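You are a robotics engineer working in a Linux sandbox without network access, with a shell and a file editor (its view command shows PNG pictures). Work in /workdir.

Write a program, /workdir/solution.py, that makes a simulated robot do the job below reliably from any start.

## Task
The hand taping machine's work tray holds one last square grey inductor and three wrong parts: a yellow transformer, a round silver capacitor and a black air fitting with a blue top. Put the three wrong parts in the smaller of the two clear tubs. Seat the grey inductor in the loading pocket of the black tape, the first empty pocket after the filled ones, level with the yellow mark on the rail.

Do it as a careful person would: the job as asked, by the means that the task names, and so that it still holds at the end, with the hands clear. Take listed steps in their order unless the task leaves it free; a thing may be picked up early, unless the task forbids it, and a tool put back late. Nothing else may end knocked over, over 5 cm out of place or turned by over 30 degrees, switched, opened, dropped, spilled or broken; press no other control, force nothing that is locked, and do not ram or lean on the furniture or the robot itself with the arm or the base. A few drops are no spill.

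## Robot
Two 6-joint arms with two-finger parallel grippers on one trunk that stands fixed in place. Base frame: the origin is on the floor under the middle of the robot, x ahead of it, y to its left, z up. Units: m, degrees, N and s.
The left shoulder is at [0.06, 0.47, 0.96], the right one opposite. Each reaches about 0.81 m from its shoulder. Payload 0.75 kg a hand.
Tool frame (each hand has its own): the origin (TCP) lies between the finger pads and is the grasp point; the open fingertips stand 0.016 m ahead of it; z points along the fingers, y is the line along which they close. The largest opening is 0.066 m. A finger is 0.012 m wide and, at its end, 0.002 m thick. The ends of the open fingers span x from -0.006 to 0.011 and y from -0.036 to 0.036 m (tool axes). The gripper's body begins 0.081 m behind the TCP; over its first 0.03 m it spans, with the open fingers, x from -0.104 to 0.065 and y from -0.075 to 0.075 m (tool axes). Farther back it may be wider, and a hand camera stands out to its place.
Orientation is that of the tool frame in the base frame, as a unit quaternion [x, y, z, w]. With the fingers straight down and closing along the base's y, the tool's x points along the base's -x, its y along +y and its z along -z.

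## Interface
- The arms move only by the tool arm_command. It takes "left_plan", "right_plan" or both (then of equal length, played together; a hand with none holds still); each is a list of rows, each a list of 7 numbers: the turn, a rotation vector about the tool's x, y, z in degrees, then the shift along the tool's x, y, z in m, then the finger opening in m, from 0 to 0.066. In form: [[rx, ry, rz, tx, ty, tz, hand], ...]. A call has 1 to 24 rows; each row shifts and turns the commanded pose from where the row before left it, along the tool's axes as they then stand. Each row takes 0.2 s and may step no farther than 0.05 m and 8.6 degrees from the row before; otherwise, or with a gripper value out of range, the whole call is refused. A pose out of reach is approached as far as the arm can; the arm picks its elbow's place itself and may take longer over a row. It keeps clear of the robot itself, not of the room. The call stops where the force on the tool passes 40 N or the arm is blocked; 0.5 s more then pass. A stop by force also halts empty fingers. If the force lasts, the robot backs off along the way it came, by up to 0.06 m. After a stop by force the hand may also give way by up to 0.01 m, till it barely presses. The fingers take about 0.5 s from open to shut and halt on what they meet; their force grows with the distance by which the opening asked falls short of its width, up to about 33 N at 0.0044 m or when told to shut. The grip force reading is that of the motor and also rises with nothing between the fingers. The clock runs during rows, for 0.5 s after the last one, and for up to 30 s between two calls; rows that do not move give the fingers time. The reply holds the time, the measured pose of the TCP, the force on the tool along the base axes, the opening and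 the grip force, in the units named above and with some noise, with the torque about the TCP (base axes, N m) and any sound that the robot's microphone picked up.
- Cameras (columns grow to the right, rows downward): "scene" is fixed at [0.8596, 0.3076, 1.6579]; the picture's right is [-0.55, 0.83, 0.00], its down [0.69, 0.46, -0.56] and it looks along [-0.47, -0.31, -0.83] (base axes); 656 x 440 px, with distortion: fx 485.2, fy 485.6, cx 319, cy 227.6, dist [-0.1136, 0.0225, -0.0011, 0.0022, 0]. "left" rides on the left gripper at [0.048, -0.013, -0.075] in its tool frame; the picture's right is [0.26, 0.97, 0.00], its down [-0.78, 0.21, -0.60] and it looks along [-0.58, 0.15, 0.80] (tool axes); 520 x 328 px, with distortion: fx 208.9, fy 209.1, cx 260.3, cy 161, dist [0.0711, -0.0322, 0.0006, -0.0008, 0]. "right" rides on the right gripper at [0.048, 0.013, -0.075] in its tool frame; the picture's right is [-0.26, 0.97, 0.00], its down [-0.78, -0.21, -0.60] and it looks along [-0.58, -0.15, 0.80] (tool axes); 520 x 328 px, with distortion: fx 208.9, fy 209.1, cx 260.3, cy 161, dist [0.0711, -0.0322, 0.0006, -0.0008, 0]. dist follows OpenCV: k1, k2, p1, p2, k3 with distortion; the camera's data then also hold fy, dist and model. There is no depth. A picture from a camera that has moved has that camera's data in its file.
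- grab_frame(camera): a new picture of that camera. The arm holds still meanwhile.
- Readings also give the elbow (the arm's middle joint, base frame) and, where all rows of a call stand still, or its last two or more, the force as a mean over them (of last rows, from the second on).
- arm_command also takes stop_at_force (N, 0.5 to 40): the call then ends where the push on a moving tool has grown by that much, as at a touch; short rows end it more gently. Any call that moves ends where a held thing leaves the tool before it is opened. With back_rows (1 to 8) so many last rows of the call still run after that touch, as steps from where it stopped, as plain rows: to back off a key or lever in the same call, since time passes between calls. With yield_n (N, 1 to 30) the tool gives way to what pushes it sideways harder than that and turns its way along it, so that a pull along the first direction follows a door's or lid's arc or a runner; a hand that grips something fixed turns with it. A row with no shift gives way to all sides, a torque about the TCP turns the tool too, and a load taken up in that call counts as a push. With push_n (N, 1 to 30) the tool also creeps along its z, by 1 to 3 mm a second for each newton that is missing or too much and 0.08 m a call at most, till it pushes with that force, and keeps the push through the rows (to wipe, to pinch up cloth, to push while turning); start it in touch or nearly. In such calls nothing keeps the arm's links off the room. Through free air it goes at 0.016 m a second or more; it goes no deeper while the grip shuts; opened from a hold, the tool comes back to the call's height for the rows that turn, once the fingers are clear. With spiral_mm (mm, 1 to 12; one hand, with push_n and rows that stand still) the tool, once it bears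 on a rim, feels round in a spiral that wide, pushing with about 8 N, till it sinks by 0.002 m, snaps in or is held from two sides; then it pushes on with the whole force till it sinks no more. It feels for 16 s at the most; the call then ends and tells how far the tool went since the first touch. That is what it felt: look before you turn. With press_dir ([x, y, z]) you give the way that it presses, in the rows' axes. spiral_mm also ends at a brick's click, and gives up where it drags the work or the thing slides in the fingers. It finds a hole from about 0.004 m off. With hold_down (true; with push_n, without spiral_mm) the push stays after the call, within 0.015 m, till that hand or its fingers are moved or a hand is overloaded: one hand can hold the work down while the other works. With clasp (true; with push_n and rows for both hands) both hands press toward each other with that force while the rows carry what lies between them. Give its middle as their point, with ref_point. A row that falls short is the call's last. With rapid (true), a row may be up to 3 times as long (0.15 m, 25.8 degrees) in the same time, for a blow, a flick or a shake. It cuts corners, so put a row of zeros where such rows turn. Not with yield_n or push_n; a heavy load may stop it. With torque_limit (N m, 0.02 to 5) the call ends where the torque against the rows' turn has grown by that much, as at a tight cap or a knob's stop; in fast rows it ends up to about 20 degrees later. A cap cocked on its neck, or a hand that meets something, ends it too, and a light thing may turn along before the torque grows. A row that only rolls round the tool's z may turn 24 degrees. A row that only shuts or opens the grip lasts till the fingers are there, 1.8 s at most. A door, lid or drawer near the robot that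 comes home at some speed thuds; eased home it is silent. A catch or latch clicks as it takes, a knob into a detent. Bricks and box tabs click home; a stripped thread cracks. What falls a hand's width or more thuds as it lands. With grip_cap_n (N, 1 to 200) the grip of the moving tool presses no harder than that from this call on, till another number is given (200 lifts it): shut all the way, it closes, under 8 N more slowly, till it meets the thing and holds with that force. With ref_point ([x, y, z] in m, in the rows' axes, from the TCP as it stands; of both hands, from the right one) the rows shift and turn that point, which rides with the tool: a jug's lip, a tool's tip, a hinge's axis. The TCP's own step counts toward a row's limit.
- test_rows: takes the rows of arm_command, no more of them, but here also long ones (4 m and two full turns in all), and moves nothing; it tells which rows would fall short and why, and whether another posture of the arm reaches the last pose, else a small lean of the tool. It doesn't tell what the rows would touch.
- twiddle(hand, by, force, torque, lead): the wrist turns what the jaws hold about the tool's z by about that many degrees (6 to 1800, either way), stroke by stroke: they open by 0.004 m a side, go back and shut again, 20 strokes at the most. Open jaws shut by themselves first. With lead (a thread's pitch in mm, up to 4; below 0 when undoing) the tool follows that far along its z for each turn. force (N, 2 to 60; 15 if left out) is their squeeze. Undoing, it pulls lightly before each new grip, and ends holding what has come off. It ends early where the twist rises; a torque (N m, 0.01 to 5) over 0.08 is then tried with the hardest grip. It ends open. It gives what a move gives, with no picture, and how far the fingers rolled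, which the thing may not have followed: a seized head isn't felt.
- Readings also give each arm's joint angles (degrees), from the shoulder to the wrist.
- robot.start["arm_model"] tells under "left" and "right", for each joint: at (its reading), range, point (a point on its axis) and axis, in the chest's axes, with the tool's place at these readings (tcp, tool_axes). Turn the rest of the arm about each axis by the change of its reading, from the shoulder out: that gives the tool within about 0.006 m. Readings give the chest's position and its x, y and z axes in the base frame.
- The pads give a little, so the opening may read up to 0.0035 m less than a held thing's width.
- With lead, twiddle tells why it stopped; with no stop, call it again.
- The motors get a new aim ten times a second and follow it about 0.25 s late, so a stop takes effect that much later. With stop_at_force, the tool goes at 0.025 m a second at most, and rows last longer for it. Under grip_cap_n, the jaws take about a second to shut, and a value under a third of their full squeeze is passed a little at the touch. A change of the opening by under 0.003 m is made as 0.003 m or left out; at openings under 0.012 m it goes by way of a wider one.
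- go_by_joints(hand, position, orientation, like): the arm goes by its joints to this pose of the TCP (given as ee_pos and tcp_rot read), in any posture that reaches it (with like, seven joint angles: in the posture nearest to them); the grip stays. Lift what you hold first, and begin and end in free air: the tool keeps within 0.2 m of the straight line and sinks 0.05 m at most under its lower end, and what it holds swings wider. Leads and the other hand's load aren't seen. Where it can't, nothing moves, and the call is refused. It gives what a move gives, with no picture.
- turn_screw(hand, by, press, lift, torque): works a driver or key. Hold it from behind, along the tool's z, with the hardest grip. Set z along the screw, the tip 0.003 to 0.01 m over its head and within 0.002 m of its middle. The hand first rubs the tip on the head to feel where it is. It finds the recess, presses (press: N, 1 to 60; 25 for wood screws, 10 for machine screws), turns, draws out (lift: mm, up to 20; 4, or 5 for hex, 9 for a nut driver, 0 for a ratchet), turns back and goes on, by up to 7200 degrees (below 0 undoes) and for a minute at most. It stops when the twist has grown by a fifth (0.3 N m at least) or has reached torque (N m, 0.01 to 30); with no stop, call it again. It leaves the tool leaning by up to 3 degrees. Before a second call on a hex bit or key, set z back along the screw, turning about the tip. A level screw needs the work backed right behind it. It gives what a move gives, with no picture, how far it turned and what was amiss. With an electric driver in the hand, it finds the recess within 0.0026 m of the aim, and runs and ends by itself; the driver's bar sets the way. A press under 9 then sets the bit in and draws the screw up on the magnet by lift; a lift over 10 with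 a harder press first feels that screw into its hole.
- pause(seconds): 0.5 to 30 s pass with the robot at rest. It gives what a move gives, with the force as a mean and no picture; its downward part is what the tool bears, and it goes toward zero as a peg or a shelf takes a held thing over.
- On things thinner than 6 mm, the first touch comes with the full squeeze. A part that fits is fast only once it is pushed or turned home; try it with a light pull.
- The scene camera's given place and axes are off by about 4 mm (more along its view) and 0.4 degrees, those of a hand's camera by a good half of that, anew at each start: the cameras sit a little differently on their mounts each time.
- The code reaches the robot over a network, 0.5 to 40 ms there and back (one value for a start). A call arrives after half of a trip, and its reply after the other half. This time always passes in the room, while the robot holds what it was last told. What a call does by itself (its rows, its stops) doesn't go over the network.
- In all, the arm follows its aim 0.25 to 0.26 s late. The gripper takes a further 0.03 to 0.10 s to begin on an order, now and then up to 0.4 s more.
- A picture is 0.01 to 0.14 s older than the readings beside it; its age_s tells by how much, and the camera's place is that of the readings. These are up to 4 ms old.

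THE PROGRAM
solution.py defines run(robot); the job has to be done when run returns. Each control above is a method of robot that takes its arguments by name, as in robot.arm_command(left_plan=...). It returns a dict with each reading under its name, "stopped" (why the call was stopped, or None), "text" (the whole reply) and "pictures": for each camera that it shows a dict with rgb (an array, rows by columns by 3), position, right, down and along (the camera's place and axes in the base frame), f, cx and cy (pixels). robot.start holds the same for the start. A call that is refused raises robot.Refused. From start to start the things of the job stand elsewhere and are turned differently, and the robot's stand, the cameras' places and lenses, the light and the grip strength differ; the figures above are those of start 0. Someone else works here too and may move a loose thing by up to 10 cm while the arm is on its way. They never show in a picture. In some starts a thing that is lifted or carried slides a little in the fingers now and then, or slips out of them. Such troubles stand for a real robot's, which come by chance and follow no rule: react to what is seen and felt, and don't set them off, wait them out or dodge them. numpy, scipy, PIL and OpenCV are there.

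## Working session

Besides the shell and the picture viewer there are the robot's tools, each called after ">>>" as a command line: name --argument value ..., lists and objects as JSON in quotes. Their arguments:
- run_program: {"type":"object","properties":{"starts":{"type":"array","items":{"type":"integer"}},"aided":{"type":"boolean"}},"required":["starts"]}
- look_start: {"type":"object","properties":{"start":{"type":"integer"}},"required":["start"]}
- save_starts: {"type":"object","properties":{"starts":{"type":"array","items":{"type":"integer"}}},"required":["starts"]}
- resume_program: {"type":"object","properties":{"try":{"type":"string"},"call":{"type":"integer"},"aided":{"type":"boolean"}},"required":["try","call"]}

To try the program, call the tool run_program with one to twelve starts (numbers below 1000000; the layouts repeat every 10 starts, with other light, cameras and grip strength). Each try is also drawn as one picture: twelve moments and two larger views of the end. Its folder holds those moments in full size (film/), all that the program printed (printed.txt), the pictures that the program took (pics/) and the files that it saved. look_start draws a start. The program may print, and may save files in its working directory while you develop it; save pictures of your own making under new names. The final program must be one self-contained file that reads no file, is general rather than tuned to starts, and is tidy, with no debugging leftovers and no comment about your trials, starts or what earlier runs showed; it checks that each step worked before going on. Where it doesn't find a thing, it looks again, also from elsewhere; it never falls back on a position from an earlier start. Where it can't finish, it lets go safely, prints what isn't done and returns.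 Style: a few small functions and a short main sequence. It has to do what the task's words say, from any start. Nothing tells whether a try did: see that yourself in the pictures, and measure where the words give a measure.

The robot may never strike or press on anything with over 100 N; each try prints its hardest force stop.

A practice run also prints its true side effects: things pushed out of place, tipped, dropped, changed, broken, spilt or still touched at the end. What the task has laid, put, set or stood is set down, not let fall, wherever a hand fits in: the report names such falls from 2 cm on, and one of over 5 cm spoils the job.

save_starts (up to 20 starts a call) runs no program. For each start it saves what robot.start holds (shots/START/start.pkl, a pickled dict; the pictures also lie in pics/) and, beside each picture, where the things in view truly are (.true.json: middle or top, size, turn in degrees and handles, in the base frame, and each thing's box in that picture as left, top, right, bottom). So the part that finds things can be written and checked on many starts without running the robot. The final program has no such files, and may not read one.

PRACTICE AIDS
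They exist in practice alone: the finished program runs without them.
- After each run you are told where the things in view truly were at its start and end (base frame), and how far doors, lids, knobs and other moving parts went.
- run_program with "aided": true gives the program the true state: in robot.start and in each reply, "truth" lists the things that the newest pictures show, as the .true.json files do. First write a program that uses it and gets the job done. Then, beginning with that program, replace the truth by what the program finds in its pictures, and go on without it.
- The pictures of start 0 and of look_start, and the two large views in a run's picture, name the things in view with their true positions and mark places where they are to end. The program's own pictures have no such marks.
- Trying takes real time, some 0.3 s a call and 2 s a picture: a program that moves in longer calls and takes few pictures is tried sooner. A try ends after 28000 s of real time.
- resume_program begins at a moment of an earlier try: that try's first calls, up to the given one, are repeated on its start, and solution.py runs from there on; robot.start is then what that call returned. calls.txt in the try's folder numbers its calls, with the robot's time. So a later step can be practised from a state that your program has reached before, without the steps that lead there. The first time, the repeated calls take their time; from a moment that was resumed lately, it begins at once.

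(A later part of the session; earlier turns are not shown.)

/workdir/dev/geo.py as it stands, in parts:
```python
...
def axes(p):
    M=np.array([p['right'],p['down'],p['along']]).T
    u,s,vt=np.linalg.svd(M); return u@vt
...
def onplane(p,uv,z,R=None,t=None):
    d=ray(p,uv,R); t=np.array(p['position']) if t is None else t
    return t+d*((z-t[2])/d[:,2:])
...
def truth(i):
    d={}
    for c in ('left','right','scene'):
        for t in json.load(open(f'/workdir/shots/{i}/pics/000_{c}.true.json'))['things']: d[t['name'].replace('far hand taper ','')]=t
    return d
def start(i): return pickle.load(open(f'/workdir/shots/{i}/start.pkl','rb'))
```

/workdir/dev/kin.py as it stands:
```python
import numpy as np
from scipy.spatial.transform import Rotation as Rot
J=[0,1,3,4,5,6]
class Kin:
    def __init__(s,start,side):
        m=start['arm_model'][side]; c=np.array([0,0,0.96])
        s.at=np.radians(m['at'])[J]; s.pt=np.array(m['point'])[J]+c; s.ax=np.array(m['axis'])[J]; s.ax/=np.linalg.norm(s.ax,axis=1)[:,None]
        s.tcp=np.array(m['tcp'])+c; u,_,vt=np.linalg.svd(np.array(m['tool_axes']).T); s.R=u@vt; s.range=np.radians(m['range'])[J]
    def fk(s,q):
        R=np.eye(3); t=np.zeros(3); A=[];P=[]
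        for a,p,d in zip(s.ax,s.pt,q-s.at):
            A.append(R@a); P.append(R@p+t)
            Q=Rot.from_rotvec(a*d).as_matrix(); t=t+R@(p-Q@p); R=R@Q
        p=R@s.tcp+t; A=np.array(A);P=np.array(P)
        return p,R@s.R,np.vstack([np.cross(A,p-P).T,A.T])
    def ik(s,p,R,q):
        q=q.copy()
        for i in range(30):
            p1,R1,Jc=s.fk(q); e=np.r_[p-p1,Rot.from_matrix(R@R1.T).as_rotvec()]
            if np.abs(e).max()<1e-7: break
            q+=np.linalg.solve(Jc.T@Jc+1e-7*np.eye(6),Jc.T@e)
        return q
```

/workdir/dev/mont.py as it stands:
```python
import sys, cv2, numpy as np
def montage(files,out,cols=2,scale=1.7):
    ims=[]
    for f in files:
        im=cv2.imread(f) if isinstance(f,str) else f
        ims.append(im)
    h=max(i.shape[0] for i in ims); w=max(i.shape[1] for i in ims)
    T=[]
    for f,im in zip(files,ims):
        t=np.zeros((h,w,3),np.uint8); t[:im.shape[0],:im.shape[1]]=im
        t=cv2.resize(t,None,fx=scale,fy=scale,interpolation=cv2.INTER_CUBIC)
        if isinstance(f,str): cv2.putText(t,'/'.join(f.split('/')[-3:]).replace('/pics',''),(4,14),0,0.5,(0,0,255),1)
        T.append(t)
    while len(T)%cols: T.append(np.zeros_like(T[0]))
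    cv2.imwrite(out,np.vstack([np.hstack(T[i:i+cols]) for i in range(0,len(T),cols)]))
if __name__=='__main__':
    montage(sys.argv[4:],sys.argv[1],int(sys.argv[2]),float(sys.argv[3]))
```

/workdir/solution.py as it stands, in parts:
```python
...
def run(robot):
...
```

View /tmp/a.png

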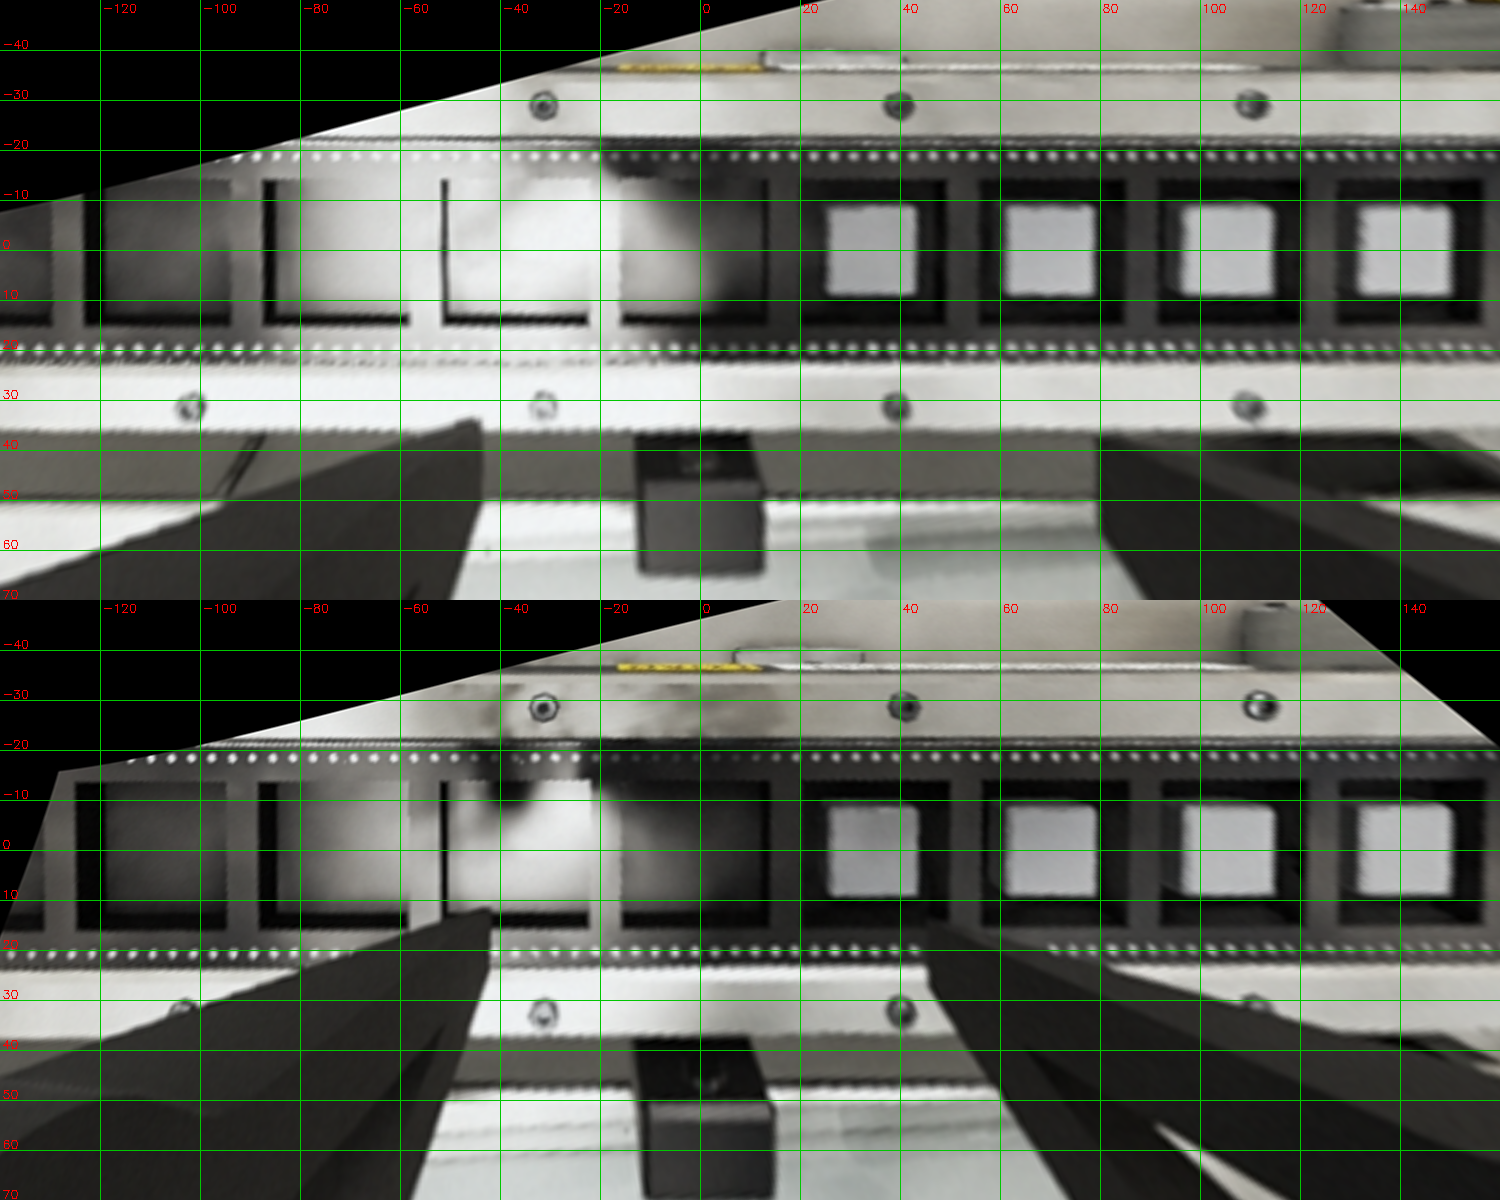

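```bash
cd /workdir/dev; cat > edge.py <<'EOF'
from geo import *
from scipy.ndimage import map_coordinates
from scipy.optimize import least_squares
np.set_printoptions(linewidth=200,suppress=True,precision=4)
M0=dict(pitch=.036,zF=.816,hF=.009,tx=.0225,rx=.0365,rz=.818,x0=.06,x1=.32,y0=-.33,y1=.2,wz=.925,wx=.16)
def segs(m):
    # bright side is to the left of the direction a->b seen from above/inside
    S=[]
    for k in range(1,10):
        c=np.array([0,k*m['pitch'],m['zF']]); h=m['hF']; g=h*.55
        S+=[('Fa',c+[-g,-h,0],c+[g,-h,0],3),('Fb',c+[h,-g,0],c+[h,g,0],3),('Fc',c+[g,h,0],c+[-g,h,0],3),('Fd',c+[-h,g,0],c+[-h,-g,0],3)]
    z=m['rz']; T=.796; x0,x1,y0,y1,wz,wx=[m[k] for k in('x0','x1','y0','y1','wz','wx')]
    S+=[('tapefar',[m['tx'],.33,z],[m['tx'],-.3,z],50),('tapenear',[-m['tx'],-.3,z],[-m['tx'],.33,z],50),('rail',[m['rx'],-.3,z],[m['rx'],.33,z],50),
        ('traynear',[x0,y1,T],[x0,y0,T],50),('trayright',[x0,y0,T],[wx,y0,T],20),('rbase',[wx,y0,T],[x1,y0,T],20),('fbase',[x1,y0,T],[x1,y1,T],40),
        ('ftop',[x1,y1,wz],[x1,y0,wz],40),('rtop',[x1,y0,wz],[wx,y0,wz],20),('rend',[wx,y0,wz],[wx,y0,T],15),('fend',[x1,y1,wz],[x1,y1,T],15),('trayleft',[x1,y1,T],[x0,y1,T],20)]
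    X=[];D=[];N=[]
    for n,a,b,c in S:
        a,b=np.array(a,float),np.array(b,float)
        f=(np.arange(c)+.5)/c if c>3 else np.linspace(0,1,c)
        X.append(a+f[:,None]*(b-a)); D.append(np.tile((b-a)/np.linalg.norm(b-a),(c,1))); N+=[n]*c
    return np.vstack(X),np.vstack(D),np.array(N)
def finger_pts(w,s):
    return np.array([[x,s*(w/2+y),z] for x,y,z in [(-.004,0,.017),(.011,0,.017),(-.004,.004,.017),(.011,.004,.017),(-.034,0,-.05),(-.034,.028,-.05),(.02,0,-.03),(.02,.025,-.03),(.03,0,-.045),(.03,.028,-.045)]])
def finger_mask(pic,p,R,w):
    m=np.zeros(pic['rgb'].shape[:2],np.uint8); q=dict(pic,dist=np.zeros(5))
    for s in(-1,1): cv2.fillConvexPoly(m,cv2.convexHull(proj(q,finger_pts(w,s)@R.T+p).astype(np.int32)),1)
    return cv2.dilate(m,np.ones((15,15),np.uint8))>0
class Shot:
    def __init__(s,pic,reading,side,P):
        s.pic=pic; s.side=side; s.P=np.array([P[0],P[1],0.]); s.reading=reading
        g=pic['rgb'].astype(np.float32).mean(2); s.g=g
        if side=='scene':
            s.tcp=np.array([P[0]+.1,P[1],.8]); s.mask=np.zeros(g.shape,bool)
        else:
            s.tcp=np.array(reading[side+'_ee_pos']); s.Rt=Rot.from_quat(reading[side+'_tcp_rot']).as_matrix(); s.w=reading[side+'_width']
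            s.mask=finger_mask(pic,s.tcp,s.Rt,s.w)
        s.R0=axes(pic); s.t0=np.array(pic['position']); s.v=np.zeros(6); s.cache={}
    def cam(s,v):
        Q=Rot.from_rotvec(v[:3]).as_matrix(); return Q@s.R0,s.tcp+Q@(s.t0-s.tcp)+v[3:]
    def proj(s,X,v=None):
        R,t=s.cam(s.v if v is None else v); return proj(s.pic,X+s.P,R,t)
    def grad(s,sig):
        if sig not in s.cache:
            b=cv2.GaussianBlur(s.g,(0,0),sig); gy,gx=np.gradient(b); gx[s.mask]=0; gy[s.mask]=0; s.cache[sig]=(gx*sig*2.5,gy*sig*2.5)
        return s.cache[sig]
    def normals(s,X,D,v=None):
        uv=s.proj(X,v); d=s.proj(X+D*1e-3,v)-uv; d/=np.linalg.norm(d,axis=1)[:,None]
        R,t=s.cam(s.v if v is None else v); c=(X+s.P-t)@R
        ok=(c[:,2]>.02)&(np.hypot(c[:,0],c[:,1])<1.5*c[:,2])
        return uv,np.c_[d[:,1],-d[:,0]],ok
    def coarse(s,X,D,span=8,step=1.):
        uv,n,ok=s.normals(X,D); gx,gy=s.grad(2.5); h,w=gx.shape
        uv,n,X=uv[ok],n[ok],X[ok]
        Jc=np.stack([(s.proj(X,s.v+np.eye(6)[i]*1e-3)-uv)/1e-3 for i in range(3)],-1)
        a=np.radians(np.arange(-span,span+.01,step)); G=np.stack(np.meshgrid(a,a,a),-1).reshape(-1,3)
        U=np.rint(uv[None]+np.einsum('pij,gj->gpi',Jc,G)).astype(int)
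        ins=(U[...,0]>=0)&(U[...,0]<w)&(U[...,1]>=0)&(U[...,1]<h); U=U*ins[...,None]
        r=(gx[U[...,1],U[...,0]]*n[:,0]+gy[U[...,1],U[...,0]]*n[:,1])*ins
        sc=np.tanh(r/30).sum(1); s.v=s.v+np.r_[G[sc.argmax()],0,0,0]; return sc.max()
    def match(s,X,D,rad,thr=12):
        uv,n,ok=s.normals(X,D); gx,gy=s.grad(.8); o=np.arange(-rad,rad+.01,.25)
        U=uv[:,None]+n[:,None]*o[:,None]; c=[U[...,1],U[...,0]]
        r=map_coordinates(gx,c,order=1)*n[:,:1]+map_coordinates(gy,c,order=1)*n[:,1:]
        k=r.argmax(1); best=r.max(1)
        wgt=np.maximum(r-.6*best[:,None],0)*(np.abs(o-o[k][:,None])<=1.5); off=(wgt*o).sum(1)/(wgt.sum(1)+1e-9)
        h,w=gx.shape
        vis=ok&(uv[:,0]>3)&(uv[:,0]<w-4)&(uv[:,1]>3)&(uv[:,1]<h-4)
        vis[vis]&=~s.mask[uv[vis,1].astype(int),uv[vis,0].astype(int)]
        good=vis&(best>thr)&(k>0)&(k<len(o)-1)
        s.vis=vis; s.best=best
        return good,uv+n*off[:,None],n
    def refine(s,X,D,rads=(7,5,3,2.5),prior=None):
        for rad in rads:
            good,tgt,n=s.match(X,D,rad)
            for it in range(4):
                uv=s.proj(X[good]); e=((tgt[good]-uv)*n[good]).sum(1)
                Jc=np.stack([((s.proj(X[good],s.v+np.eye(6)[i]*1e-4)-uv)*n[good]).sum(1)/1e-4 for i in range(6)],-1)
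                w=1/(1+(e/(rad/5))**2); Wp=np.diag(1/np.array([.1]*3+[.004]*3)**2)
                H=Jc.T@(Jc*w[:,None]); s.v=s.v+np.linalg.solve(H+Wp,Jc.T@(w*e)-Wp@s.v)
        s.good,s.tgt,s.n,s.H,s.e=good,tgt,n,H,e
        return (np.abs(e)<1).sum(),s.vis.sum()
    def draw(s,X,scale=2):
        im=cv2.resize(s.pic['rgb'][...,::-1],None,fx=scale,fy=scale,interpolation=cv2.INTER_CUBIC)
        uv=(s.proj(X)+.5)*scale-.5
        for p,v,g in zip(uv,s.vis,s.good):
            if v: cv2.circle(im,tuple(int(x) for x in p.round()),1,(0,255,0) if g else (0,0,255),-1)
        return im
def load(run):
    L=pickle.load(open(f'/workdir/runs/{run}/log.pkl','rb')); P=truth(int(run.split('start')[1])%10)['loading pocket']['top']
    return [Shot(l[4]['pictures'][l[1]],l[5],l[1],P) for l in L if l[0]=='look' and l[1]!='scene']
EOF
cat > t1.py <<'EOF'
from edge import *
from mont import montage
X,D,N=segs(M0)
ALL={}
for st in (0,1,8,9,3):
    S=load(f'004_start{st}'); ALL[st]=S; prev={}
    for i,s in enumerate(S):
        if s.side in prev: s.v[:3]=prev[s.side][:3]; s.v[3:]=prev[s.side][3:]; s.coarse(X,D,4,1)
        else: s.coarse(X,D)
        a,b=s.refine(X,D); s.q=(a,b)
        if s.side not in prev: prev[s.side]=s.v.copy()
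        if st in(0,8): print(st,i,s.side,a,b,np.degrees(s.v[:3]).round(2),(s.v[3:]*1000).round(1),'tool',np.degrees(s.Rt.T@s.v[:3]).round(2))
for S in ALL.values():
    for s in S: s.cache={}
pickle.dump(ALL,open('all.pkl','wb'))
montage([ALL[0][i].draw(X) for i in (0,5,18,22)],'/tmp/a.png',2,.9)
EOF
python3 t1.py
```

```text
0 0 left 250 326 [ 3.23 -2.85  0.62] [ 1.3 -3.6  5.2] tool [-3.24 -2.84 -0.61]
0 1 left 74 123 [ 2.93 -1.18 -0.85] [ 2.3 -2.1  6.7] tool [-3.18  0.03  0.75]
0 2 left 119 198 [ 0.74 -0.76 -1.39] [ 1.  -3.7 12.4] tool [-0.26 -0.51  1.65]
0 3 left 71 132 [ 1.96 -2.38  1.71] [-1.4 -1.6  9.3] tool [-3.3  -0.47 -1.16]
0 4 left 28 53 [ 2.3  -1.29  0.77] [-0.6 -0.1  5.5] tool [-2.69  0.06 -0.53]
0 5 left 26 52 [ 1.35 -2.83  0.33] [-2.2  0.3  6.4] tool [-0.96 -3.   -0.22]
0 6 left 187 256 [ 2.78 -2.31 -0.54] [ 3.5 -3.9  8.2] tool [-2.74 -2.37  0.48]
0 7 left 124 188 [ 3.67 -1.64  0.1 ] [ 3.5 -1.5 -1.7] tool [-3.22 -2.4  -0.22]
0 8 left 83 149 [ 2.95 -3.26  0.1 ] [ 1.7 -4.9 -0.7] tool [-4.36 -0.57 -0.19]
0 9 left 170 259 [ 4.42 -2.18 -0.13] [-0.6 -4.   2.3] tool [-3.89 -3.02 -0.24]
0 10 left 127 200 [ 1.89 -2.36 -0.27] [ 2.3 -1.2  9.3] tool [-2.28 -1.84  0.8 ]
0 11 left 94 175 [ 2.96 -2.67  0.19] [ 3.5 -1.   2.9] tool [-3.96 -0.26 -0.35]
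0 12 left 143 228 [ 2.88 -1.09 -0.37] [ 2.4 -2.4  9.5] tool [-2.88 -1.08  0.41]
0 13 left 118 190 [ 2.05 -1.95 -0.51] [ 1.3 -1.3  4.9] tool [-2.25 -0.86  1.56]
0 14 left 102 208 [ 1.9  -0.67 -0.32] [2.7 0.6 8.9] tool [-1.96 -0.05  0.54]
0 15 left 56 123 [ 2.75 -2.27 -0.68] [ 1.3 -6.8  7.9] tool [-2.14 -2.6   1.36]
0 16 left 160 184 [ 3.33 -1.45 -0.29] [ 3.9 -3.3  4.8] tool [-3.32 -1.46  0.34]
0 17 left 84 113 [ 3.23 -1.19 -0.49] [ 2.8 -3.5  5.7] tool [-3.22 -1.19  0.56]
0 18 right 134 229 [-0.49 -2.    1.29] [-0.3 -2.2  8.2] tool [ 0.5  -1.99 -1.3 ]
0 19 right 84 178 [4.53 1.82 4.37] [7.7 2.9 5.4] tool [-4.79 -3.15 -3.17]
0 20 right 83 148 [-1.46 -1.91  1.5 ] [-2.4  1.   1. ] tool [ 2.2   0.29 -1.77]
0 21 right 61 127 [ 0.21 -1.5   1.73] [ 0.5 -3.4  4.7] tool [ 0.07 -1.37 -1.84]
0 22 right 96 148 [-1.   -2.37  1.62] [-0.1  4.8  7.3] tool [ 0.94 -2.13 -1.95]
0 23 right 77 160 [-0.91 -2.07  1.8 ] [-1.  -0.   6.7] tool [ 1.23 -1.07 -2.39]
0 24 right 41 91 [-1.36 -3.58  0.01] [-0.3  1.9  2.2] tool [ 0.73 -3.68 -0.74]
0 25 right 87 168 [-0.01 -1.68  0.97] [ 1.6 -3.   1.3] tool [ 1.08 -1.39 -0.82]
0 26 right 79 114 [-0.98 -2.4   1.25] [-1.5  0.8 -2.2] tool [ 2.34 -1.45 -0.87]
0 27 right 85 144 [ 0.51 -2.44  0.84] [-2.  -0.9  8.7] tool [-1.15 -2.31 -0.5 ]
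0 28 right 90 122 [-1.47  0.88  1.03] [ 4.4 -0.4 13.6] tool [ 0.12  1.69 -1.06]
0 29 right 82 138 [-1.51 -2.63  2.02] [1.2 4.  6.1] tool [ 0.96 -2.08 -2.84]
0 30 right 98 171 [-0.91 -2.96  1.54] [-0.2 -2.6  4.1] tool [-0.11 -2.79 -2.05]
0 31 right 89 135 [ 0.67 -2.86  1.  ] [-1.6 -2.7  2.2] tool [-0.42 -2.99 -0.69]
0 32 right 55 121 [-0.48 -2.25  1.43] [-2.  -4.6  1.1] tool [ 1.44 -1.24 -1.93]
0 33 right 81 133 [-2.03 -1.94  0.56] [-3.1  4.5  3.4] tool [ 2.72  0.65 -0.61]
8 0 left 228 306 [ 1.2  -1.65  6.9 ] [ 0.9 -2.   5.5] tool [-1.22 -1.66 -6.89]
8 1 left 215 258 [ 0.03 -1.89  6.27] [ 2.3 -1.9  9. ] tool [-0.97 -1.16 -6.37]
8 2 left 50 118 [-2.52 -1.01  6.11] [ 0.5 -0.3  5.7] tool [-0.58 -1.35 -6.52]
8 3 left 178 260 [-0.58  0.91  5.64] [ 3.3 -4.   6.9] tool [-1.46 -0.05 -5.55]
8 4 left 70 135 [-2.57 -0.38  5.86] [1.2 2.2 5.1] tool [-0.83 -1.25 -6.23]
8 5 left 65 120 [-0.34  2.34  5.21] [ 2.1  2.2 12.2] tool [ 0.36  0.97 -5.63]
8 6 left 89 179 [-0.59 -0.85  5.73] [ 1.9 -2.3  5.1] tool [-1.54 -0.37 -5.61]
8 7 left 167 246 [-0.1  -0.43  5.83] [ 1.4 -0.8  5.5] tool [-1.49 -0.85 -5.59]
8 8 left 73 164 [-0.98  0.73  6.45] [-0.1  1.   3.6] tool [-1.36 -0.78 -6.37]
8 9 left 146 226 [-0.35 -1.47  6.09] [ 2.  -2.8  8.4] tool [-1.37 -0.9  -6.06]
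8 10 left 58 104 [ 0.5  -1.61  6.27] [ 2.6 -1.9  4.2] tool [-1.25 -0.26 -6.36]
8 11 left 195 307 [ 1.57 -0.72  6.3 ] [ 3.4 -1.8  4. ] tool [-1.79 -0.68 -6.25]
8 12 left 137 201 [ 2.56 -0.78  6.23] [ 4.8 -0.3  4.3] tool [-1.4  -0.85 -6.58]
8 13 left 106 178 [ 0.13 -1.1   6.01] [ 1.3 -0.5  6. ] tool [-0.51 -1.61 -5.87]
8 14 left 81 146 [-0.32 -0.73  6.  ] [ 1.3 -1.1  4.5] tool [-1.59 -0.99 -5.76]
8 15 left 138 197 [-0.91  0.85  4.95] [ 1.  -2.5  7.2] tool [-0.66 -0.43 -5.04]
8 16 left 153 193 [ 1.33 -0.48  6.31] [ 3.8 -1.1  5.7] tool [-1.37 -0.5  -6.29]
8 17 left 76 98 [ 1.13 -0.34  6.17] [ 3.  -1.5  6.9] tool [-1.16 -0.39 -6.16]
8 18 right 153 243 [ 4.27 -0.86 -1.14] [-3.5  0.6  6.7] tool [-4.28 -0.87  1.12]
8 19 right 96 140 [ 4.07 -2.47 -0.95] [-12.2   4.2   2.4] tool [-3.03 -3.29  1.88]
8 20 right 99 160 [ 4.76 -0.53 -1.32] [-2.7 -1.8 -0.6] tool [-3.09 -3.03  2.44]
8 21 right 101 172 [ 4.18 -0.28 -1.33] [-3.   6.8  9.5] tool [-3.46 -2.24  1.52]
8 22 right 82 126 [ 4.91 -1.09 -0.57] [-4.8  3.   4.5] tool [-4.46  0.39  2.36]
8 23 right 37 74 [ 5.2  -1.19 -2.4 ] [-1.5 -2.8  7.2] tool [-3.95 -2.59  3.45]
8 24 right 64 77 [ 3.97 -1.65 -1.96] [-2.6  3.6 -2.2] tool [-2.83 -3.21  1.99]
8 25 right 109 217 [ 4.33 -0.76 -2.86] [-0.5  0.9  0.8] tool [-0.47 -3.96  3.4 ]
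8 26 right 104 178 [ 5.06 -2.1  -1.57] [-5.2 -1.5  4.7] tool [-5.53 -0.65  1.19]
8 27 right 134 196 [ 4.73  0.56 -0.51] [-4.1  5.6  8.6] tool [-4.01 -0.98  2.43]
8 28 right 79 140 [ 4.25  0.45 -1.55] [0.3 3.8 5.7] tool [-3.98 -1.48  1.6 ]
8 29 right 97 151 [ 3.05 -1.62 -1.27] [-7.8  5.3 -0. ] tool [-0.07 -3.41  1.37]
8 30 right 74 115 [ 3.89  0.43 -1.3 ] [-0.6  0.7  9.9] tool [-2.49 -1.99  2.61]
8 31 right 184 281 [ 4.3   0.81 -1.38] [-1.8  4.1 11.6] tool [-3.82 -0.99  2.34]
8 32 right 151 236 [ 5.2   0.82 -1.86] [ 4.3 -4.1  6.8] tool [-3.61 -2.99  3.03]
8 33 right 79 120 [ 4.4  -1.29 -1.96] [-0.5  0.6  1. ] tool [-4.65  0.2   1.79]
```

View /tmp/a.png

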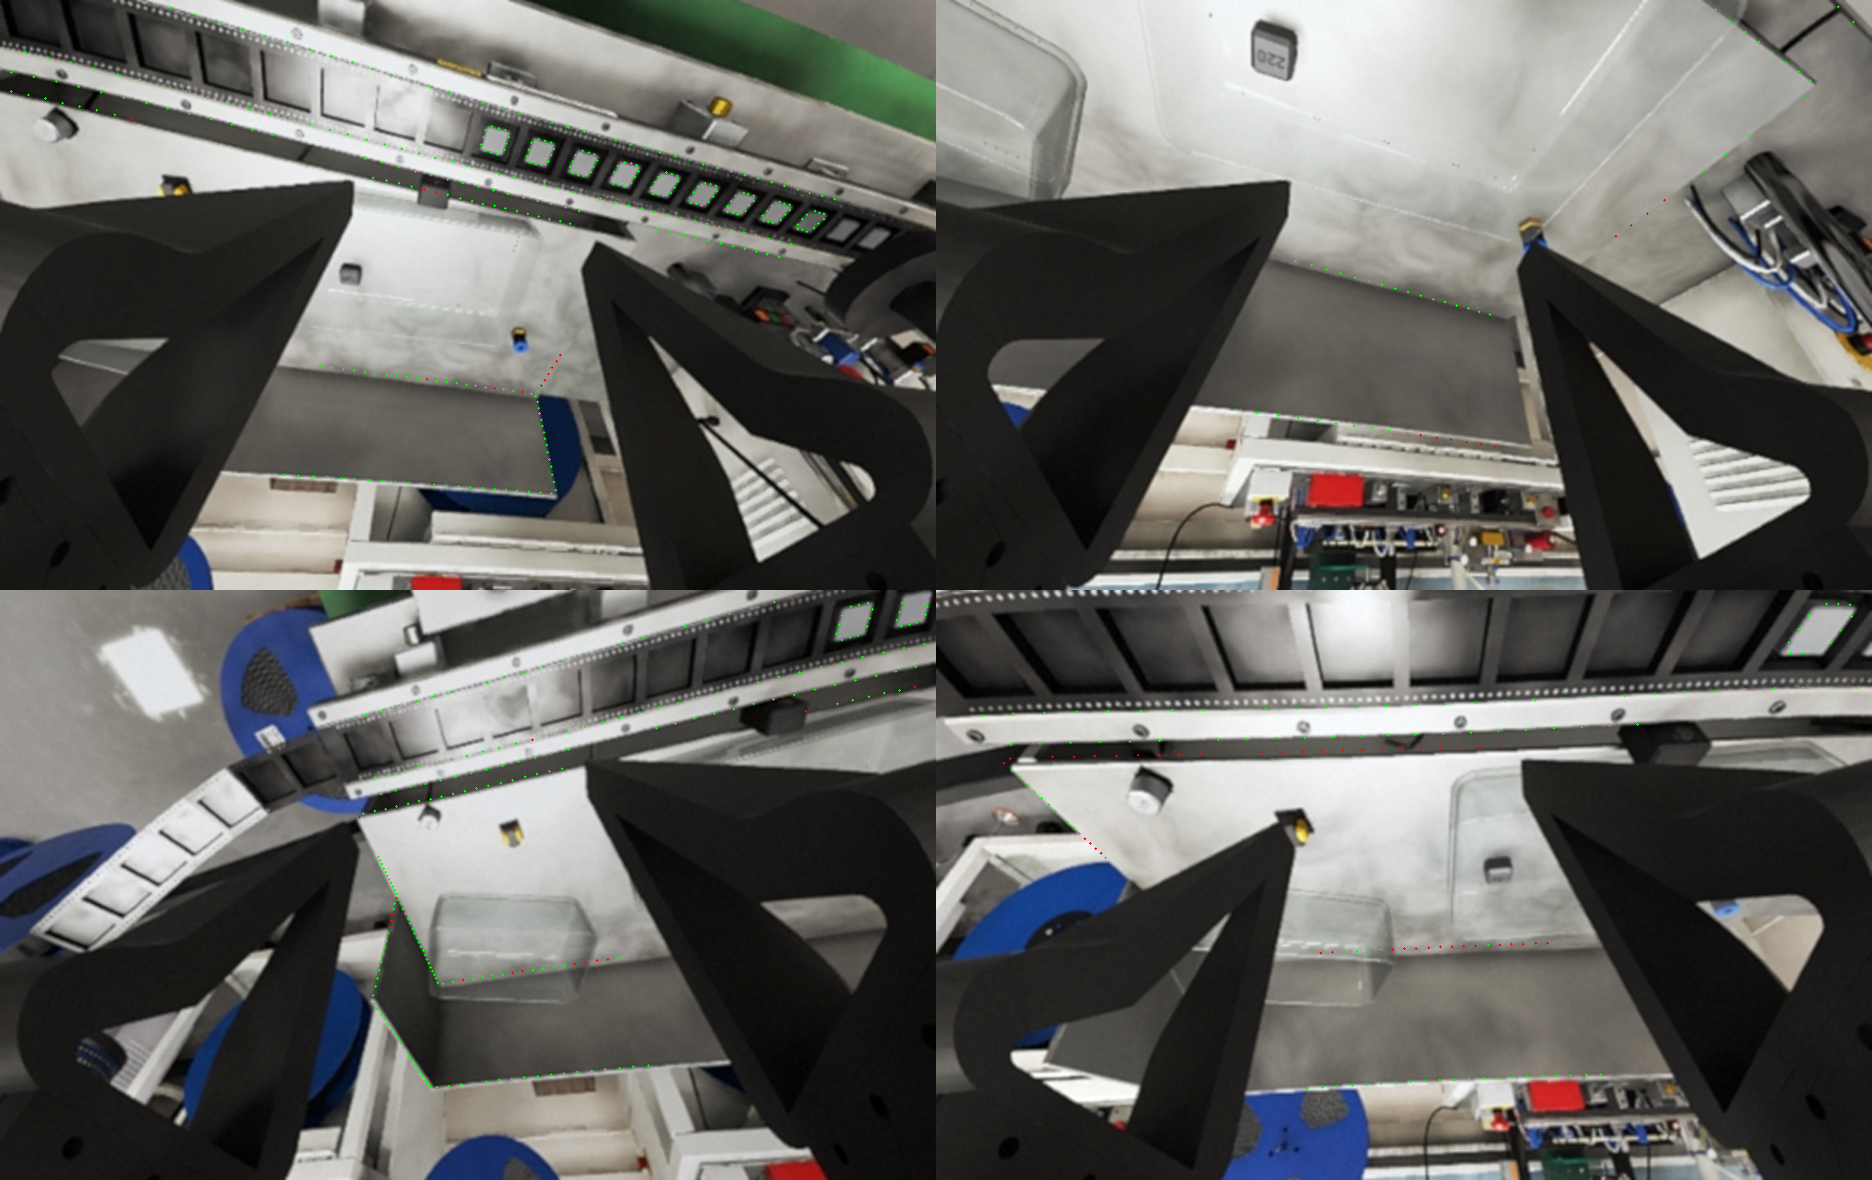

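```bash
cd /workdir/dev; python3 - <<'EOF'
import re
s=open('edge.py').read()
a=s.index('M0=dict'); b=s.index('    X=[];D=[];N=[]')
s=s[:a]+'''M0=dict(pitch=.036,hF=.009,tx=.0225,tz=.818,tx2=.0225,tz2=.818,rx=.0365,rz=.818,x0=.06,z0=.796,x1=.32,x2=.32,y0=-.33,y0b=-.33,y0t=-.33,y1=.2,y1w=.2,wz=.925,wz2=.925,wx=.16)
def segs(m):
    S=[]
    for k in range(1,10):
        c=np.array([0,k*m['pitch'],.816]); h=m['hF']; g=h*.55
        S+=[('Fa',c+[-g,-h,0],c+[g,-h,0],3),('Fb',c+[h,-g,0],c+[h,g,0],3),('Fc',c+[g,h,0],c+[-g,h,0],3),('Fd',c+[-h,g,0],c+[-h,-g,0],3)]
    T=.796; x0,x1,y0,y1,wz,wx=[m[k] for k in('x0','x1','y0','y1','wz','wx')]
    S+=[('tapefar',[m['tx'],.33,m['tz']],[m['tx'],-.3,m['tz']],50),('tapenear',[-m['tx2'],-.3,m['tz2']],[-m['tx2'],.33,m['tz2']],50),('rail',[m['rx'],.33,m['rz']],[m['rx'],-.3,m['rz']],50),
        ('traynear',[x0,.2,m['z0']],[x0,-.33,m['z0']],50),('trayright',[.06,y0,T],[.16,y0,T],20),('rbase',[.16,m['y0b'],T],[.32,m['y0b'],T],20),('fbase',[x1,-.33,T],[x1,.2,T],40),
        ('ftop',[m['x2'],.2,wz],[m['x2'],-.33,wz],40),('rtop',[.32,m['y0t'],m['wz2']],[.16,m['y0t'],m['wz2']],20),('rend',[wx,m['y0t'],.92],[wx,m['y0t'],T],15),('fend',[m['x2'],m['y1w'],.92],[m['x2'],m['y1w'],T],15),('trayleft',[.32,y1,T],[.06,y1,T],20)]
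'''+s[b:]
# fix direction of rail / tape so that the bright side is consistent
s=s.replace("('rail',[m['rx'],.33,m['rz']],[m['rx'],-.3,m['rz']],50)","('rail',[m['rx'],-.3,m['rz']],[m['rx'],.33,m['rz']],50)")
open('edge.py','w').write(s)
EOF
cat > t2.py <<'EOF'
from edge import *
ALL=pickle.load(open('all.pkl','rb'))
S=[s for v in ALL.values() for s in v]; owner=[k for k,v in ALL.items() for s in v]
m=dict(M0); keys=list(m)
for rnd in range(7):
    X,D,N=segs(m); dX=[(segs(dict(m,**{k:m[k]+1e-4}))[0]-X) for k in keys]
    Hs=np.zeros((len(keys),)*2); bs=np.zeros(len(keys)); stats={}
    for s,o in zip(S,owner):
        a,b=s.refine(X,D,rads=(7,5,3) if rnd<3 else (4,3))
        if b<100 or a<.4*b: continue
        good,tgt,n=s.match(X,D,7 if rnd<3 else 3); uv=s.proj(X[good]); n=n[good]; e=((tgt[good]-uv)*n).sum(1)
        for name in set(N): 
            st=stats.setdefault(name,[0,0,[]]); st[0]+=(s.vis&(N==name)).sum(); st[1]+=(np.abs(e[N[good]==name])<1).sum(); st[2]+=list(e[N[good]==name])
        Jp=np.stack([((s.proj(X[good],s.v+np.eye(6)[i]*1e-4)-uv)*n).sum(1)/1e-4 for i in range(6)],-1)
        Jm=np.stack([((s.proj((X+d)[good])-uv)*n).sum(1)/1e-4 for d in dX],-1)
        w=1/(1+(e/(2 if rnd<3 else .6))**2)
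        # anchor: blue top
        T=truth(o)['air fitting']; A=np.array([[*T['centre'][:2],.818]])-s.P; u=s.proj(A)[0]; rgb=s.pic['rgb'].astype(float)
        R,t=s.cam(s.v)
        if 15<u[0]<505 and 15<u[1]<313 and ((A+s.P-t)@R)[0,2]>.05 and not s.mask[int(u[1]),int(u[0])]:
            yy,xx=np.mgrid[:328,:520]; bl=(rgb[...,2]-rgb[...,0]>50)&(np.hypot(xx-u[0],yy-u[1])<16)
            if bl.sum()>30:
                ea=np.array([xx[bl].mean(),yy[bl].mean()])-u
                stats.setdefault('blue',[0,0,[]])[2].append(np.r_[(onplane(s.pic,u+ea,.818,R,t)-A-s.P)[0,:2]*1000])
        Hpp=Jp.T@(Jp*w[:,None])+np.diag(1/np.array([.1]*3+[.006]*3)**2); Hpm=Jp.T@(Jm*w[:,None]); bp=Jp.T@(w*e)-s.v/np.array([.1]*3+[.006]*3)**2
        Hs+=Jm.T@(Jm*w[:,None])-Hpm.T@np.linalg.solve(Hpp,Hpm); bs+=Jm.T@(w*e)-Hpm.T@np.linalg.solve(Hpp,bp)
    pri=np.array([1e-6 if k=='pitch' else .005 for k in keys])
    d=np.linalg.solve(Hs+np.diag(1/pri**2),bs)
    for k,x in zip(keys,d): m[k]+=x
    print({k:round(float(v),4) for k,v in m.items()})
for k,v in stats.items():
    if k=='blue': print('blue',np.median(v[2],0),np.std(v[2],0),len(v[2]))
    else: print(k,v[0],v[1],np.median(v[2]).round(2),np.median(np.abs(v[2])).round(2))
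for s in S: s.cache={}
pickle.dump((ALL,m),open('all2.pkl','wb'))
EOF
time python3 t2.py
```

```text
{'pitch': 0.036, 'hF': 0.0089, 'tx': 0.0227, 'tz': 0.8165, 'tx2': 0.0233, 'tz2': 0.8181, 'rx': 0.0348, 'rz': 0.8184, 'x0': 0.0605, 'z0': 0.798, 'x1': 0.3189, 'x2': 0.3173, 'y0': -0.3303, 'y0b': -0.3281, 'y0t': -0.3288, 'y1': 0.2009, 'y1w': 0.199, 'wz': 0.9226, 'wz2': 0.9205, 'wx': 0.1597}
{'pitch': 0.036, 'hF': 0.0089, 'tx': 0.0228, 'tz': 0.8161, 'tx2': 0.0235, 'tz2': 0.8187, 'rx': 0.0346, 'rz': 0.8185, 'x0': 0.0607, 'z0': 0.7983, 'x1': 0.3195, 'x2': 0.3198, 'y0': -0.3305, 'y0b': -0.3279, 'y0t': -0.3285, 'y1': 0.2011, 'y1w': 0.2001, 'wz': 0.9208, 'wz2': 0.9194, 'wx': 0.16}
{'pitch': 0.036, 'hF': 0.0089, 'tx': 0.0228, 'tz': 0.816, 'tx2': 0.0235, 'tz2': 0.8187, 'rx': 0.0346, 'rz': 0.8185, 'x0': 0.0607, 'z0': 0.7981, 'x1': 0.3195, 'x2': 0.3215, 'y0': -0.3304, 'y0b': -0.3279, 'y0t': -0.3284, 'y1': 0.2012, 'y1w': 0.2009, 'wz': 0.9198, 'wz2': 0.9191, 'wx': 0.1602}
{'pitch': 0.036, 'hF': 0.0089, 'tx': 0.0228, 'tz': 0.8163, 'tx2': 0.0235, 'tz2': 0.8187, 'rx': 0.0346, 'rz': 0.8187, 'x0': 0.0607, 'z0': 0.7983, 'x1': 0.3206, 'x2': 0.3227, 'y0': -0.3305, 'y0b': -0.3279, 'y0t': -0.3285, 'y1': 0.2012, 'y1w': 0.2013, 'wz': 0.9197, 'wz2': 0.9192, 'wx': 0.1604}
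{'pitch': 0.036, 'hF': 0.009, 'tx': 0.0228, 'tz': 0.8164, 'tx2': 0.0235, 'tz2': 0.8187, 'rx': 0.0346, 'rz': 0.8187, 'x0': 0.0607, 'z0': 0.7984, 'x1': 0.3209, 'x2': 0.3232, 'y0': -0.3305, 'y0b': -0.3279, 'y0t': -0.3285, 'y1': 0.2012, 'y1w': 0.2015, 'wz': 0.9196, 'wz2': 0.9192, 'wx': 0.1604}
{'pitch': 0.036, 'hF': 0.009, 'tx': 0.0227, 'tz': 0.8164, 'tx2': 0.0235, 'tz2': 0.8187, 'rx': 0.0346, 'rz': 0.8187, 'x0': 0.0607, 'z0': 0.7984, 'x1': 0.3211, 'x2': 0.3235, 'y0': -0.3305, 'y0b': -0.3279, 'y0t': -0.3286, 'y1': 0.2012, 'y1w': 0.2016, 'wz': 0.9195, 'wz2': 0.9192, 'wx': 0.1605}
{'pitch': 0.036, 'hF': 0.009, 'tx': 0.0227, 'tz': 0.8164, 'tx2': 0.0235, 'tz2': 0.8187, 'rx': 0.0346, 'rz': 0.8187, 'x0': 0.0607, 'z0': 0.7984, 'x1': 0.3211, 'x2': 0.3236, 'y0': -0.3304, 'y0b': -0.3279, 'y0t': -0.3286, 'y1': 0.2012, 'y1w': 0.2017, 'wz': 0.9195, 'wz2': 0.9192, 'wx': 0.1605}
Fc 984 972 -0.07 0.12
traynear 3350 3072 -0.02 0.18
tapenear 1862 1812 -0.03 0.2
ftop 2234 1996 -0.01 0.18
Fd 915 886 -0.0 0.19
rend 586 272 0.04 0.53
trayleft 765 258 -0.05 0.34
Fa 1057 970 -0.15 0.27
Fb 1088 1051 0.02 0.11
tapefar 2658 2192 -0.0 0.27
rbase 1070 1036 -0.02 0.1
trayright 850 805 0.03 0.13
rail 2775 2708 -0.01 0.19
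fbase 2798 2384 -0.03 0.2
fend 669 310 -0.03 0.16
rtop 689 628 -0.04 0.19
blue [4.9753 3.812 ] [2.0529 1.6008] 33
real	0m14.939s
user	0m14.346s
sys	0m0.784s
```

```bash
cd /workdir/dev; sed -i "s/c=np.array(\[0,k\*m\['pitch'\],.816\])/c=np.array([0,k*m['pitch'],m['zF']])/; s/M0=dict(pitch=.036,/M0=dict(pitch=.036,zF=.814,/" edge.py; sed -i "s/1e-6 if k=='pitch' else/1e-6 if k in('pitch','z0') else/" t2.py; time python3 t2.py | tail -18 | sed -n '1p;/blue/p'; cat > t3.py <<'EOF'
from edge import *
ALL,m=pickle.load(open('all2.pkl','rb'))
# triangulate blue top and green button per start
for o,S in ALL.items():
  for name,z,test in (('air fitting',.818,lambda c:c[...,2]-c[...,0]>50),('feed button',.782,lambda c:c[...,1]-c[...,0]>50)):
    T=truth(o)[name]; A=np.array([[*T['centre'][:2],z]]); H=np.zeros((3,3)); b=np.zeros(3); n=0
    for s in S:
        if s.vis.sum()<100: continue
        R,t=s.cam(s.v); u=proj(s.pic,A,R,t)[0]; rgb=s.pic['rgb'].astype(float)
        if 15<u[0]<505 and 15<u[1]<313 and ((A-t)@R)[0,2]>.05 and not s.mask[int(u[1]),int(u[0])]:
            yy,xx=np.mgrid[:328,:520]; bl=test(rgb)&(np.hypot(xx-u[0],yy-u[1])<16)
            if bl.sum()>30:
                d=ray(s.pic,[xx[bl].mean(),yy[bl].mean()],R)[0]; d/=np.linalg.norm(d); Pm=np.eye(3)-np.outer(d,d); H+=Pm; b+=Pm@t; n+=1
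    if n>2: print(o,name,n,((np.linalg.solve(H,b)-A[0])*1000).round(1), (A[0]-S[0].P).round(3))
EOF
python3 t3.py
```

```text
{'pitch': 0.036, 'zF': 0.812, 'hF': 0.009, 'tx': 0.0226, 'tz': 0.8132, 'tx2': 0.0236, 'tz2': 0.815, 'rx': 0.0344, 'rz': 0.8157, 'x0': 0.0604, 'z0': 0.796, 'x1': 0.3183, 'x2': 0.3205, 'y0': -0.329, 'y0b': -0.3266, 'y0t': -0.3273, 'y1': 0.1993, 'y1w': 0.2, 'wz': 0.9185, 'wz2': 0.9181, 'wx': 0.1583}
blue [2.5863 2.1077] [1.2721 1.0145] 33
0 air fitting 10 [ 0.3 -0.   2.6] [0.2   0.129 0.818]
1 air fitting 5 [-1.6 -0.7  4.4] [0.192 0.166 0.818]
8 air fitting 7 [-0.4  0.1  3.2] [0.178 0.164 0.818]
9 air fitting 5 [0.1 0.5 2.8] [0.068 0.181 0.818]
3 air fitting 6 [-0.2 -0.1  4.1] [0.08  0.182 0.818]
3 feed button 4 [-1.5 -1.6 -5.6] [-0.082 -0.17   0.782]
real	0m14.319s
user	0m13.920s
sys	0m0.559s
```

```bash
cd /workdir/dev; cat > t4.py <<'EOF'
from edge import *
from kin import *
ALL,m=pickle.load(open('all2.pkl','rb'))
X,D,N=segs(m)
data={}
for o,S in ALL.items():
    st=pickle.load(open(f'../runs/004_start{o}/start.pkl','rb')); L=pickle.load(open(f'../runs/004_start{o}/log.pkl','rb'))
    looks=[l for l in L if l[0]=='look']
    for side in('left','right'):
        k=Kin(st,side); rows=[]
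        for s,l in zip(S,looks):
            if s.side!=side: continue
            a,b=s.refine(X,D,rads=(4,3,2.5))
            if b<90 or a<.6*b: continue
            q=k.ik(s.tcp,s.Rt,np.radians(s.reading[side+'_joint angles'])[J]); qc=k.ik(l[2],l[3],q); p,R,Jc=k.fk(q)
            Jv=np.vstack([Jc[3:],Jc[:3]])
            C=np.linalg.inv(s.H/.6**2+np.diag(1/np.array([.1]*3+[.02]*3)**2))+np.diag(np.array([.001]*3+[.0003]*3)**2)
            # undo prior
            Wp=np.diag(1/np.array([.1]*3+[.004]*3)**2); Hh=s.H+np.diag(1/np.array([.1]*3+[.02]*3)**2)*.36
            v=np.linalg.solve(Hh,(s.H+Wp)@s.v)
            rows.append(dict(v=v,C=C,J=Jv,R=R,q=q,lag=q-qc,p=p))
        data[o,side]=rows
pickle.dump(data,open('err.pkl','wb'))
EOF
python3 t4.py; cat > t5.py <<'EOF'
import pickle,numpy as np
np.set_printoptions(linewidth=200,suppress=True,precision=2)
data=pickle.load(open('err.pkl','rb'))
Z=np.zeros((3,3));I=np.eye(3); d=np.pi/180
blocks=dict(
 toolR=(lambda r:np.vstack([r['R'],Z]),4*d,d), toolT=(lambda r:np.vstack([Z,r['R']]),.01,.001), baseT=(lambda r:np.vstack([Z,I]),.01,.001), baseR=(lambda r:np.vstack([I,Z]),4*d,d),
 joint=(lambda r:r['J'],3*d,d), jointRot=(lambda r:np.vstack([r['J'][:3],np.zeros((3,6))]),3*d,d),
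 lag=(lambda r:r['J']*r['lag'],1,1), gain=(lambda r:r['J']*(r['q']-np.radians([42,25,70,0,75,25])),.05,.01))
def fit(names,show=False):
    tot=0;n=0;RES=[]
    for key,rows in data.items():
        A=[np.hstack([blocks[b][0](r) for b in names]) for r in rows]; sd=np.concatenate([np.full(blocks[b][0](rows[0]).shape[1],blocks[b][1]) for b in names]); un=np.concatenate([np.full(blocks[b][0](rows[0]).shape[1],blocks[b][2]) for b in names])
        H=np.diag(1/sd**2); b=0
        for a,r in zip(A,rows): W=np.linalg.inv(r['C']); H=H+a.T@W@a; b=b+a.T@W@r['v']
        x=np.linalg.solve(H,b); chi=[(r['v']-a@x)@np.linalg.inv(r['C'])@(r['v']-a@x) for a,r in zip(A,rows)]
        tot+=np.sum(chi); n+=6*len(rows)-len(x); RES+=[r['v']-a@x for a,r in zip(A,rows)]
        if show: print(key,len(rows),x/un,np.median(chi).round(1))
    RES=np.array(RES); print(names,round(tot/n,2),1.48*np.median(np.abs(RES),0)/([d]*3+[.001]*3))
print(np.median([np.sqrt(np.diag(r['C'])) for rows in data.values() for r in rows],0)/([d]*3+[.001]*3))
for names in (['toolR','toolT'],['toolR','toolT','baseT'],['toolR','toolT','baseT','baseR'],['joint'],['joint','toolT'],['joint','toolT','baseT'],['joint','toolT','toolR'],['joint','toolT','toolR','baseT'],['joint','toolT','toolR','lag'],['joint','toolT','toolR','baseT','lag'],['joint','toolT','toolR','baseT','lag','gain']): fit(names)
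fit(['joint','toolT','toolR','baseT'],True)
fit(['joint','toolT','toolR','baseT','lag'],True)
EOF
python3 t5.py
```

```text
[0.13 0.15 0.09 0.39 0.73 0.71]
['toolR', 'toolT'] 74.71 [0.72 0.98 0.53 1.23 1.46 1.9 ]
['toolR', 'toolT', 'baseT'] 65.03 [0.88 0.96 0.51 1.52 2.36 2.3 ]
['toolR', 'toolT', 'baseT', 'baseR'] 12.9 [0.33 0.32 0.37 0.92 1.15 1.71]
['joint'] 6.85 [0.22 0.3  0.14 1.17 1.5  1.26]
['joint', 'toolT'] 4.45 [0.21 0.24 0.14 0.69 1.1  1.13]
['joint', 'toolT', 'baseT'] 3.34 [0.22 0.25 0.14 0.6  0.89 1.12]
['joint', 'toolT', 'toolR'] 3.91 [0.19 0.2  0.14 0.67 1.1  1.01]
['joint', 'toolT', 'toolR', 'baseT'] 2.92 [0.17 0.21 0.14 0.57 0.87 1.07]
['joint', 'toolT', 'toolR', 'lag'] 3.42 [0.18 0.19 0.11 0.6  0.91 1.07]
['joint', 'toolT', 'toolR', 'baseT', 'lag'] 2.49 [0.17 0.2  0.11 0.51 0.73 0.88]
['joint', 'toolT', 'toolR', 'baseT', 'lag', 'gain'] 2.43 [0.16 0.19 0.09 0.51 0.79 0.92]
(0, 'left') 16 [ 0.93  0.53 -0.43 -3.39  0.47  0.58  2.63 -1.78 -2.71 -0.29 -0.11 -1.03  2.01 -4.2   1.75] 6.1
(0, 'right') 16 [ 0.57  0.36 -0.34 -1.84  0.16 -0.28 -0.29  1.15 -3.87 -0.07 -0.06 -0.49 -0.26  2.13  2.3 ] 7.1
(1, 'left') 16 [-0.17  0.08  0.51  0.11  0.92  0.64  1.17 -0.27 -4.45  0.25 -0.31 -1.13  4.95 -0.12  2.66] 31.7
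(1, 'right') 14 [-0.99  0.95 -1.25  3.13 -0.98 -0.53  0.21  0.27  0.73  0.03 -0.16 -0.94 -4.42 -3.13  1.81] 16.8
(8, 'left') 18 [ 0.53  0.14 -0.34 -1.44  0.29  2.47 -0.61  0.06 -1.59 -0.09 -0.1  -4.39  1.5  -1.32  0.74] 5.9
(8, 'right') 14 [-0.76 -0.36 -0.13  2.25 -2.07  0.27 -0.86  0.97 -3.04 -0.65  0.26  0.48 -7.5  -0.63 -1.45] 15.1
(9, 'left') 12 [ 1.04 -0.03  0.36 -3.05  0.24  0.85 -3.29  2.18  1.91 -0.25  0.25 -1.5   4.9  -2.77  2.17] 9.7
(9, 'right') 15 [-0.93  0.23 -0.41  3.02  0.96  1.58 -2.66  1.46 -0.43 -0.08  0.25  2.81  2.62 -2.59  2.06] 4.0
(3, 'left') 15 [-0.9   0.22 -0.26  3.02 -1.15  0.18 -0.89 -1.09  2.54  0.06  0.12 -0.32 -3.39  4.3   1.6 ] 4.7
(3, 'right') 11 [ 0.57  0.16 -0.23 -2.67  2.82  0.7  -0.96 -0.28 -4.42 -0.01 -0.01  1.25  8.85  5.87 -3.77] 5.3
['joint', 'toolT', 'toolR', 'baseT'] 2.92 [0.17 0.21 0.14 0.57 0.87 1.07]
(0, 'left') 16 [ 0.92  0.61 -0.43 -3.46  0.38  0.58  2.17 -1.88 -2.69 -0.24 -0.08 -1.04  1.12 -4.2   2.31  0.13  0.03  0.06  0.01  0.11  0.19] 4.1
(0, 'right') 16 [ 0.56  0.18 -0.27 -1.89  0.18 -0.28 -0.39  0.8  -3.57 -0.1  -0.01 -0.49 -0.53  2.67  1.26  0.13  0.01  0.11  0.08  0.25  0.23] 5.3
(1, 'left') 16 [-0.04  0.42 -0.27 -0.12  1.11  0.7   0.85  0.41 -3.03  0.3  -0.07 -1.25  2.45  1.22  3.29  0.4   0.07  0.1   0.42  0.23  0.61] 19.0
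(1, 'right') 14 [-0.93  0.74 -1.14  3.04 -1.02 -0.47 -0.02 -0.13  2.01  0.01 -0.06 -0.84 -4.71 -2.62  1.96  0.13  0.04  0.16  0.03  0.27  0.51] 11.2
(8, 'left') 18 [ 0.64  0.05 -0.14 -1.51  0.11  2.52 -0.74  0.02 -0.58 -0.1  -0.04 -4.47  1.96 -0.7   1.88  0.15  0.01  0.06  0.15  0.09  0.13] 5.3
(8, 'right') 14 [-0.76 -0.18 -0.3   2.16 -2.17  0.27 -1.57  0.88 -2.07 -0.67  0.32  0.48 -9.13 -1.59  0.08  0.17  0.04  0.02  0.19  0.01  0.31] 14.1
(9, 'left') 12 [ 1.02 -0.02  0.28 -3.09  0.32  0.84 -2.99  2.07  1.97 -0.2   0.27 -1.5   4.89 -2.89  2.03 -0.12  0.04  0.11 -0.04  0.05  0.15] 7.3
(9, 'right') 15 [-0.9   0.18 -0.36  2.99  0.93  1.59 -2.63  1.62  0.   -0.11  0.28  2.83  2.76 -2.78  2.4   0.02  0.02  0.06  0.07  0.04  0.08] 4.5
(3, 'left') 15 [-0.9   0.31 -0.32  3.02 -1.17  0.19 -0.91 -1.12  2.55  0.08  0.1  -0.33 -3.59  4.57  2.22  0.12  0.03  0.03  0.1   0.01  0.13] 3.8
(3, 'right') 11 [ 0.51  0.27 -0.31 -2.46  2.71  0.68 -1.55 -0.21 -3.22 -0.06  0.02  1.22  7.58  5.31 -1.54  0.2   0.03  0.06  0.25  0.06  0.22] 4.0
['joint', 'toolT', 'toolR', 'baseT', 'lag'] 2.49 [0.17 0.2  0.11 0.51 0.73 0.88]
```

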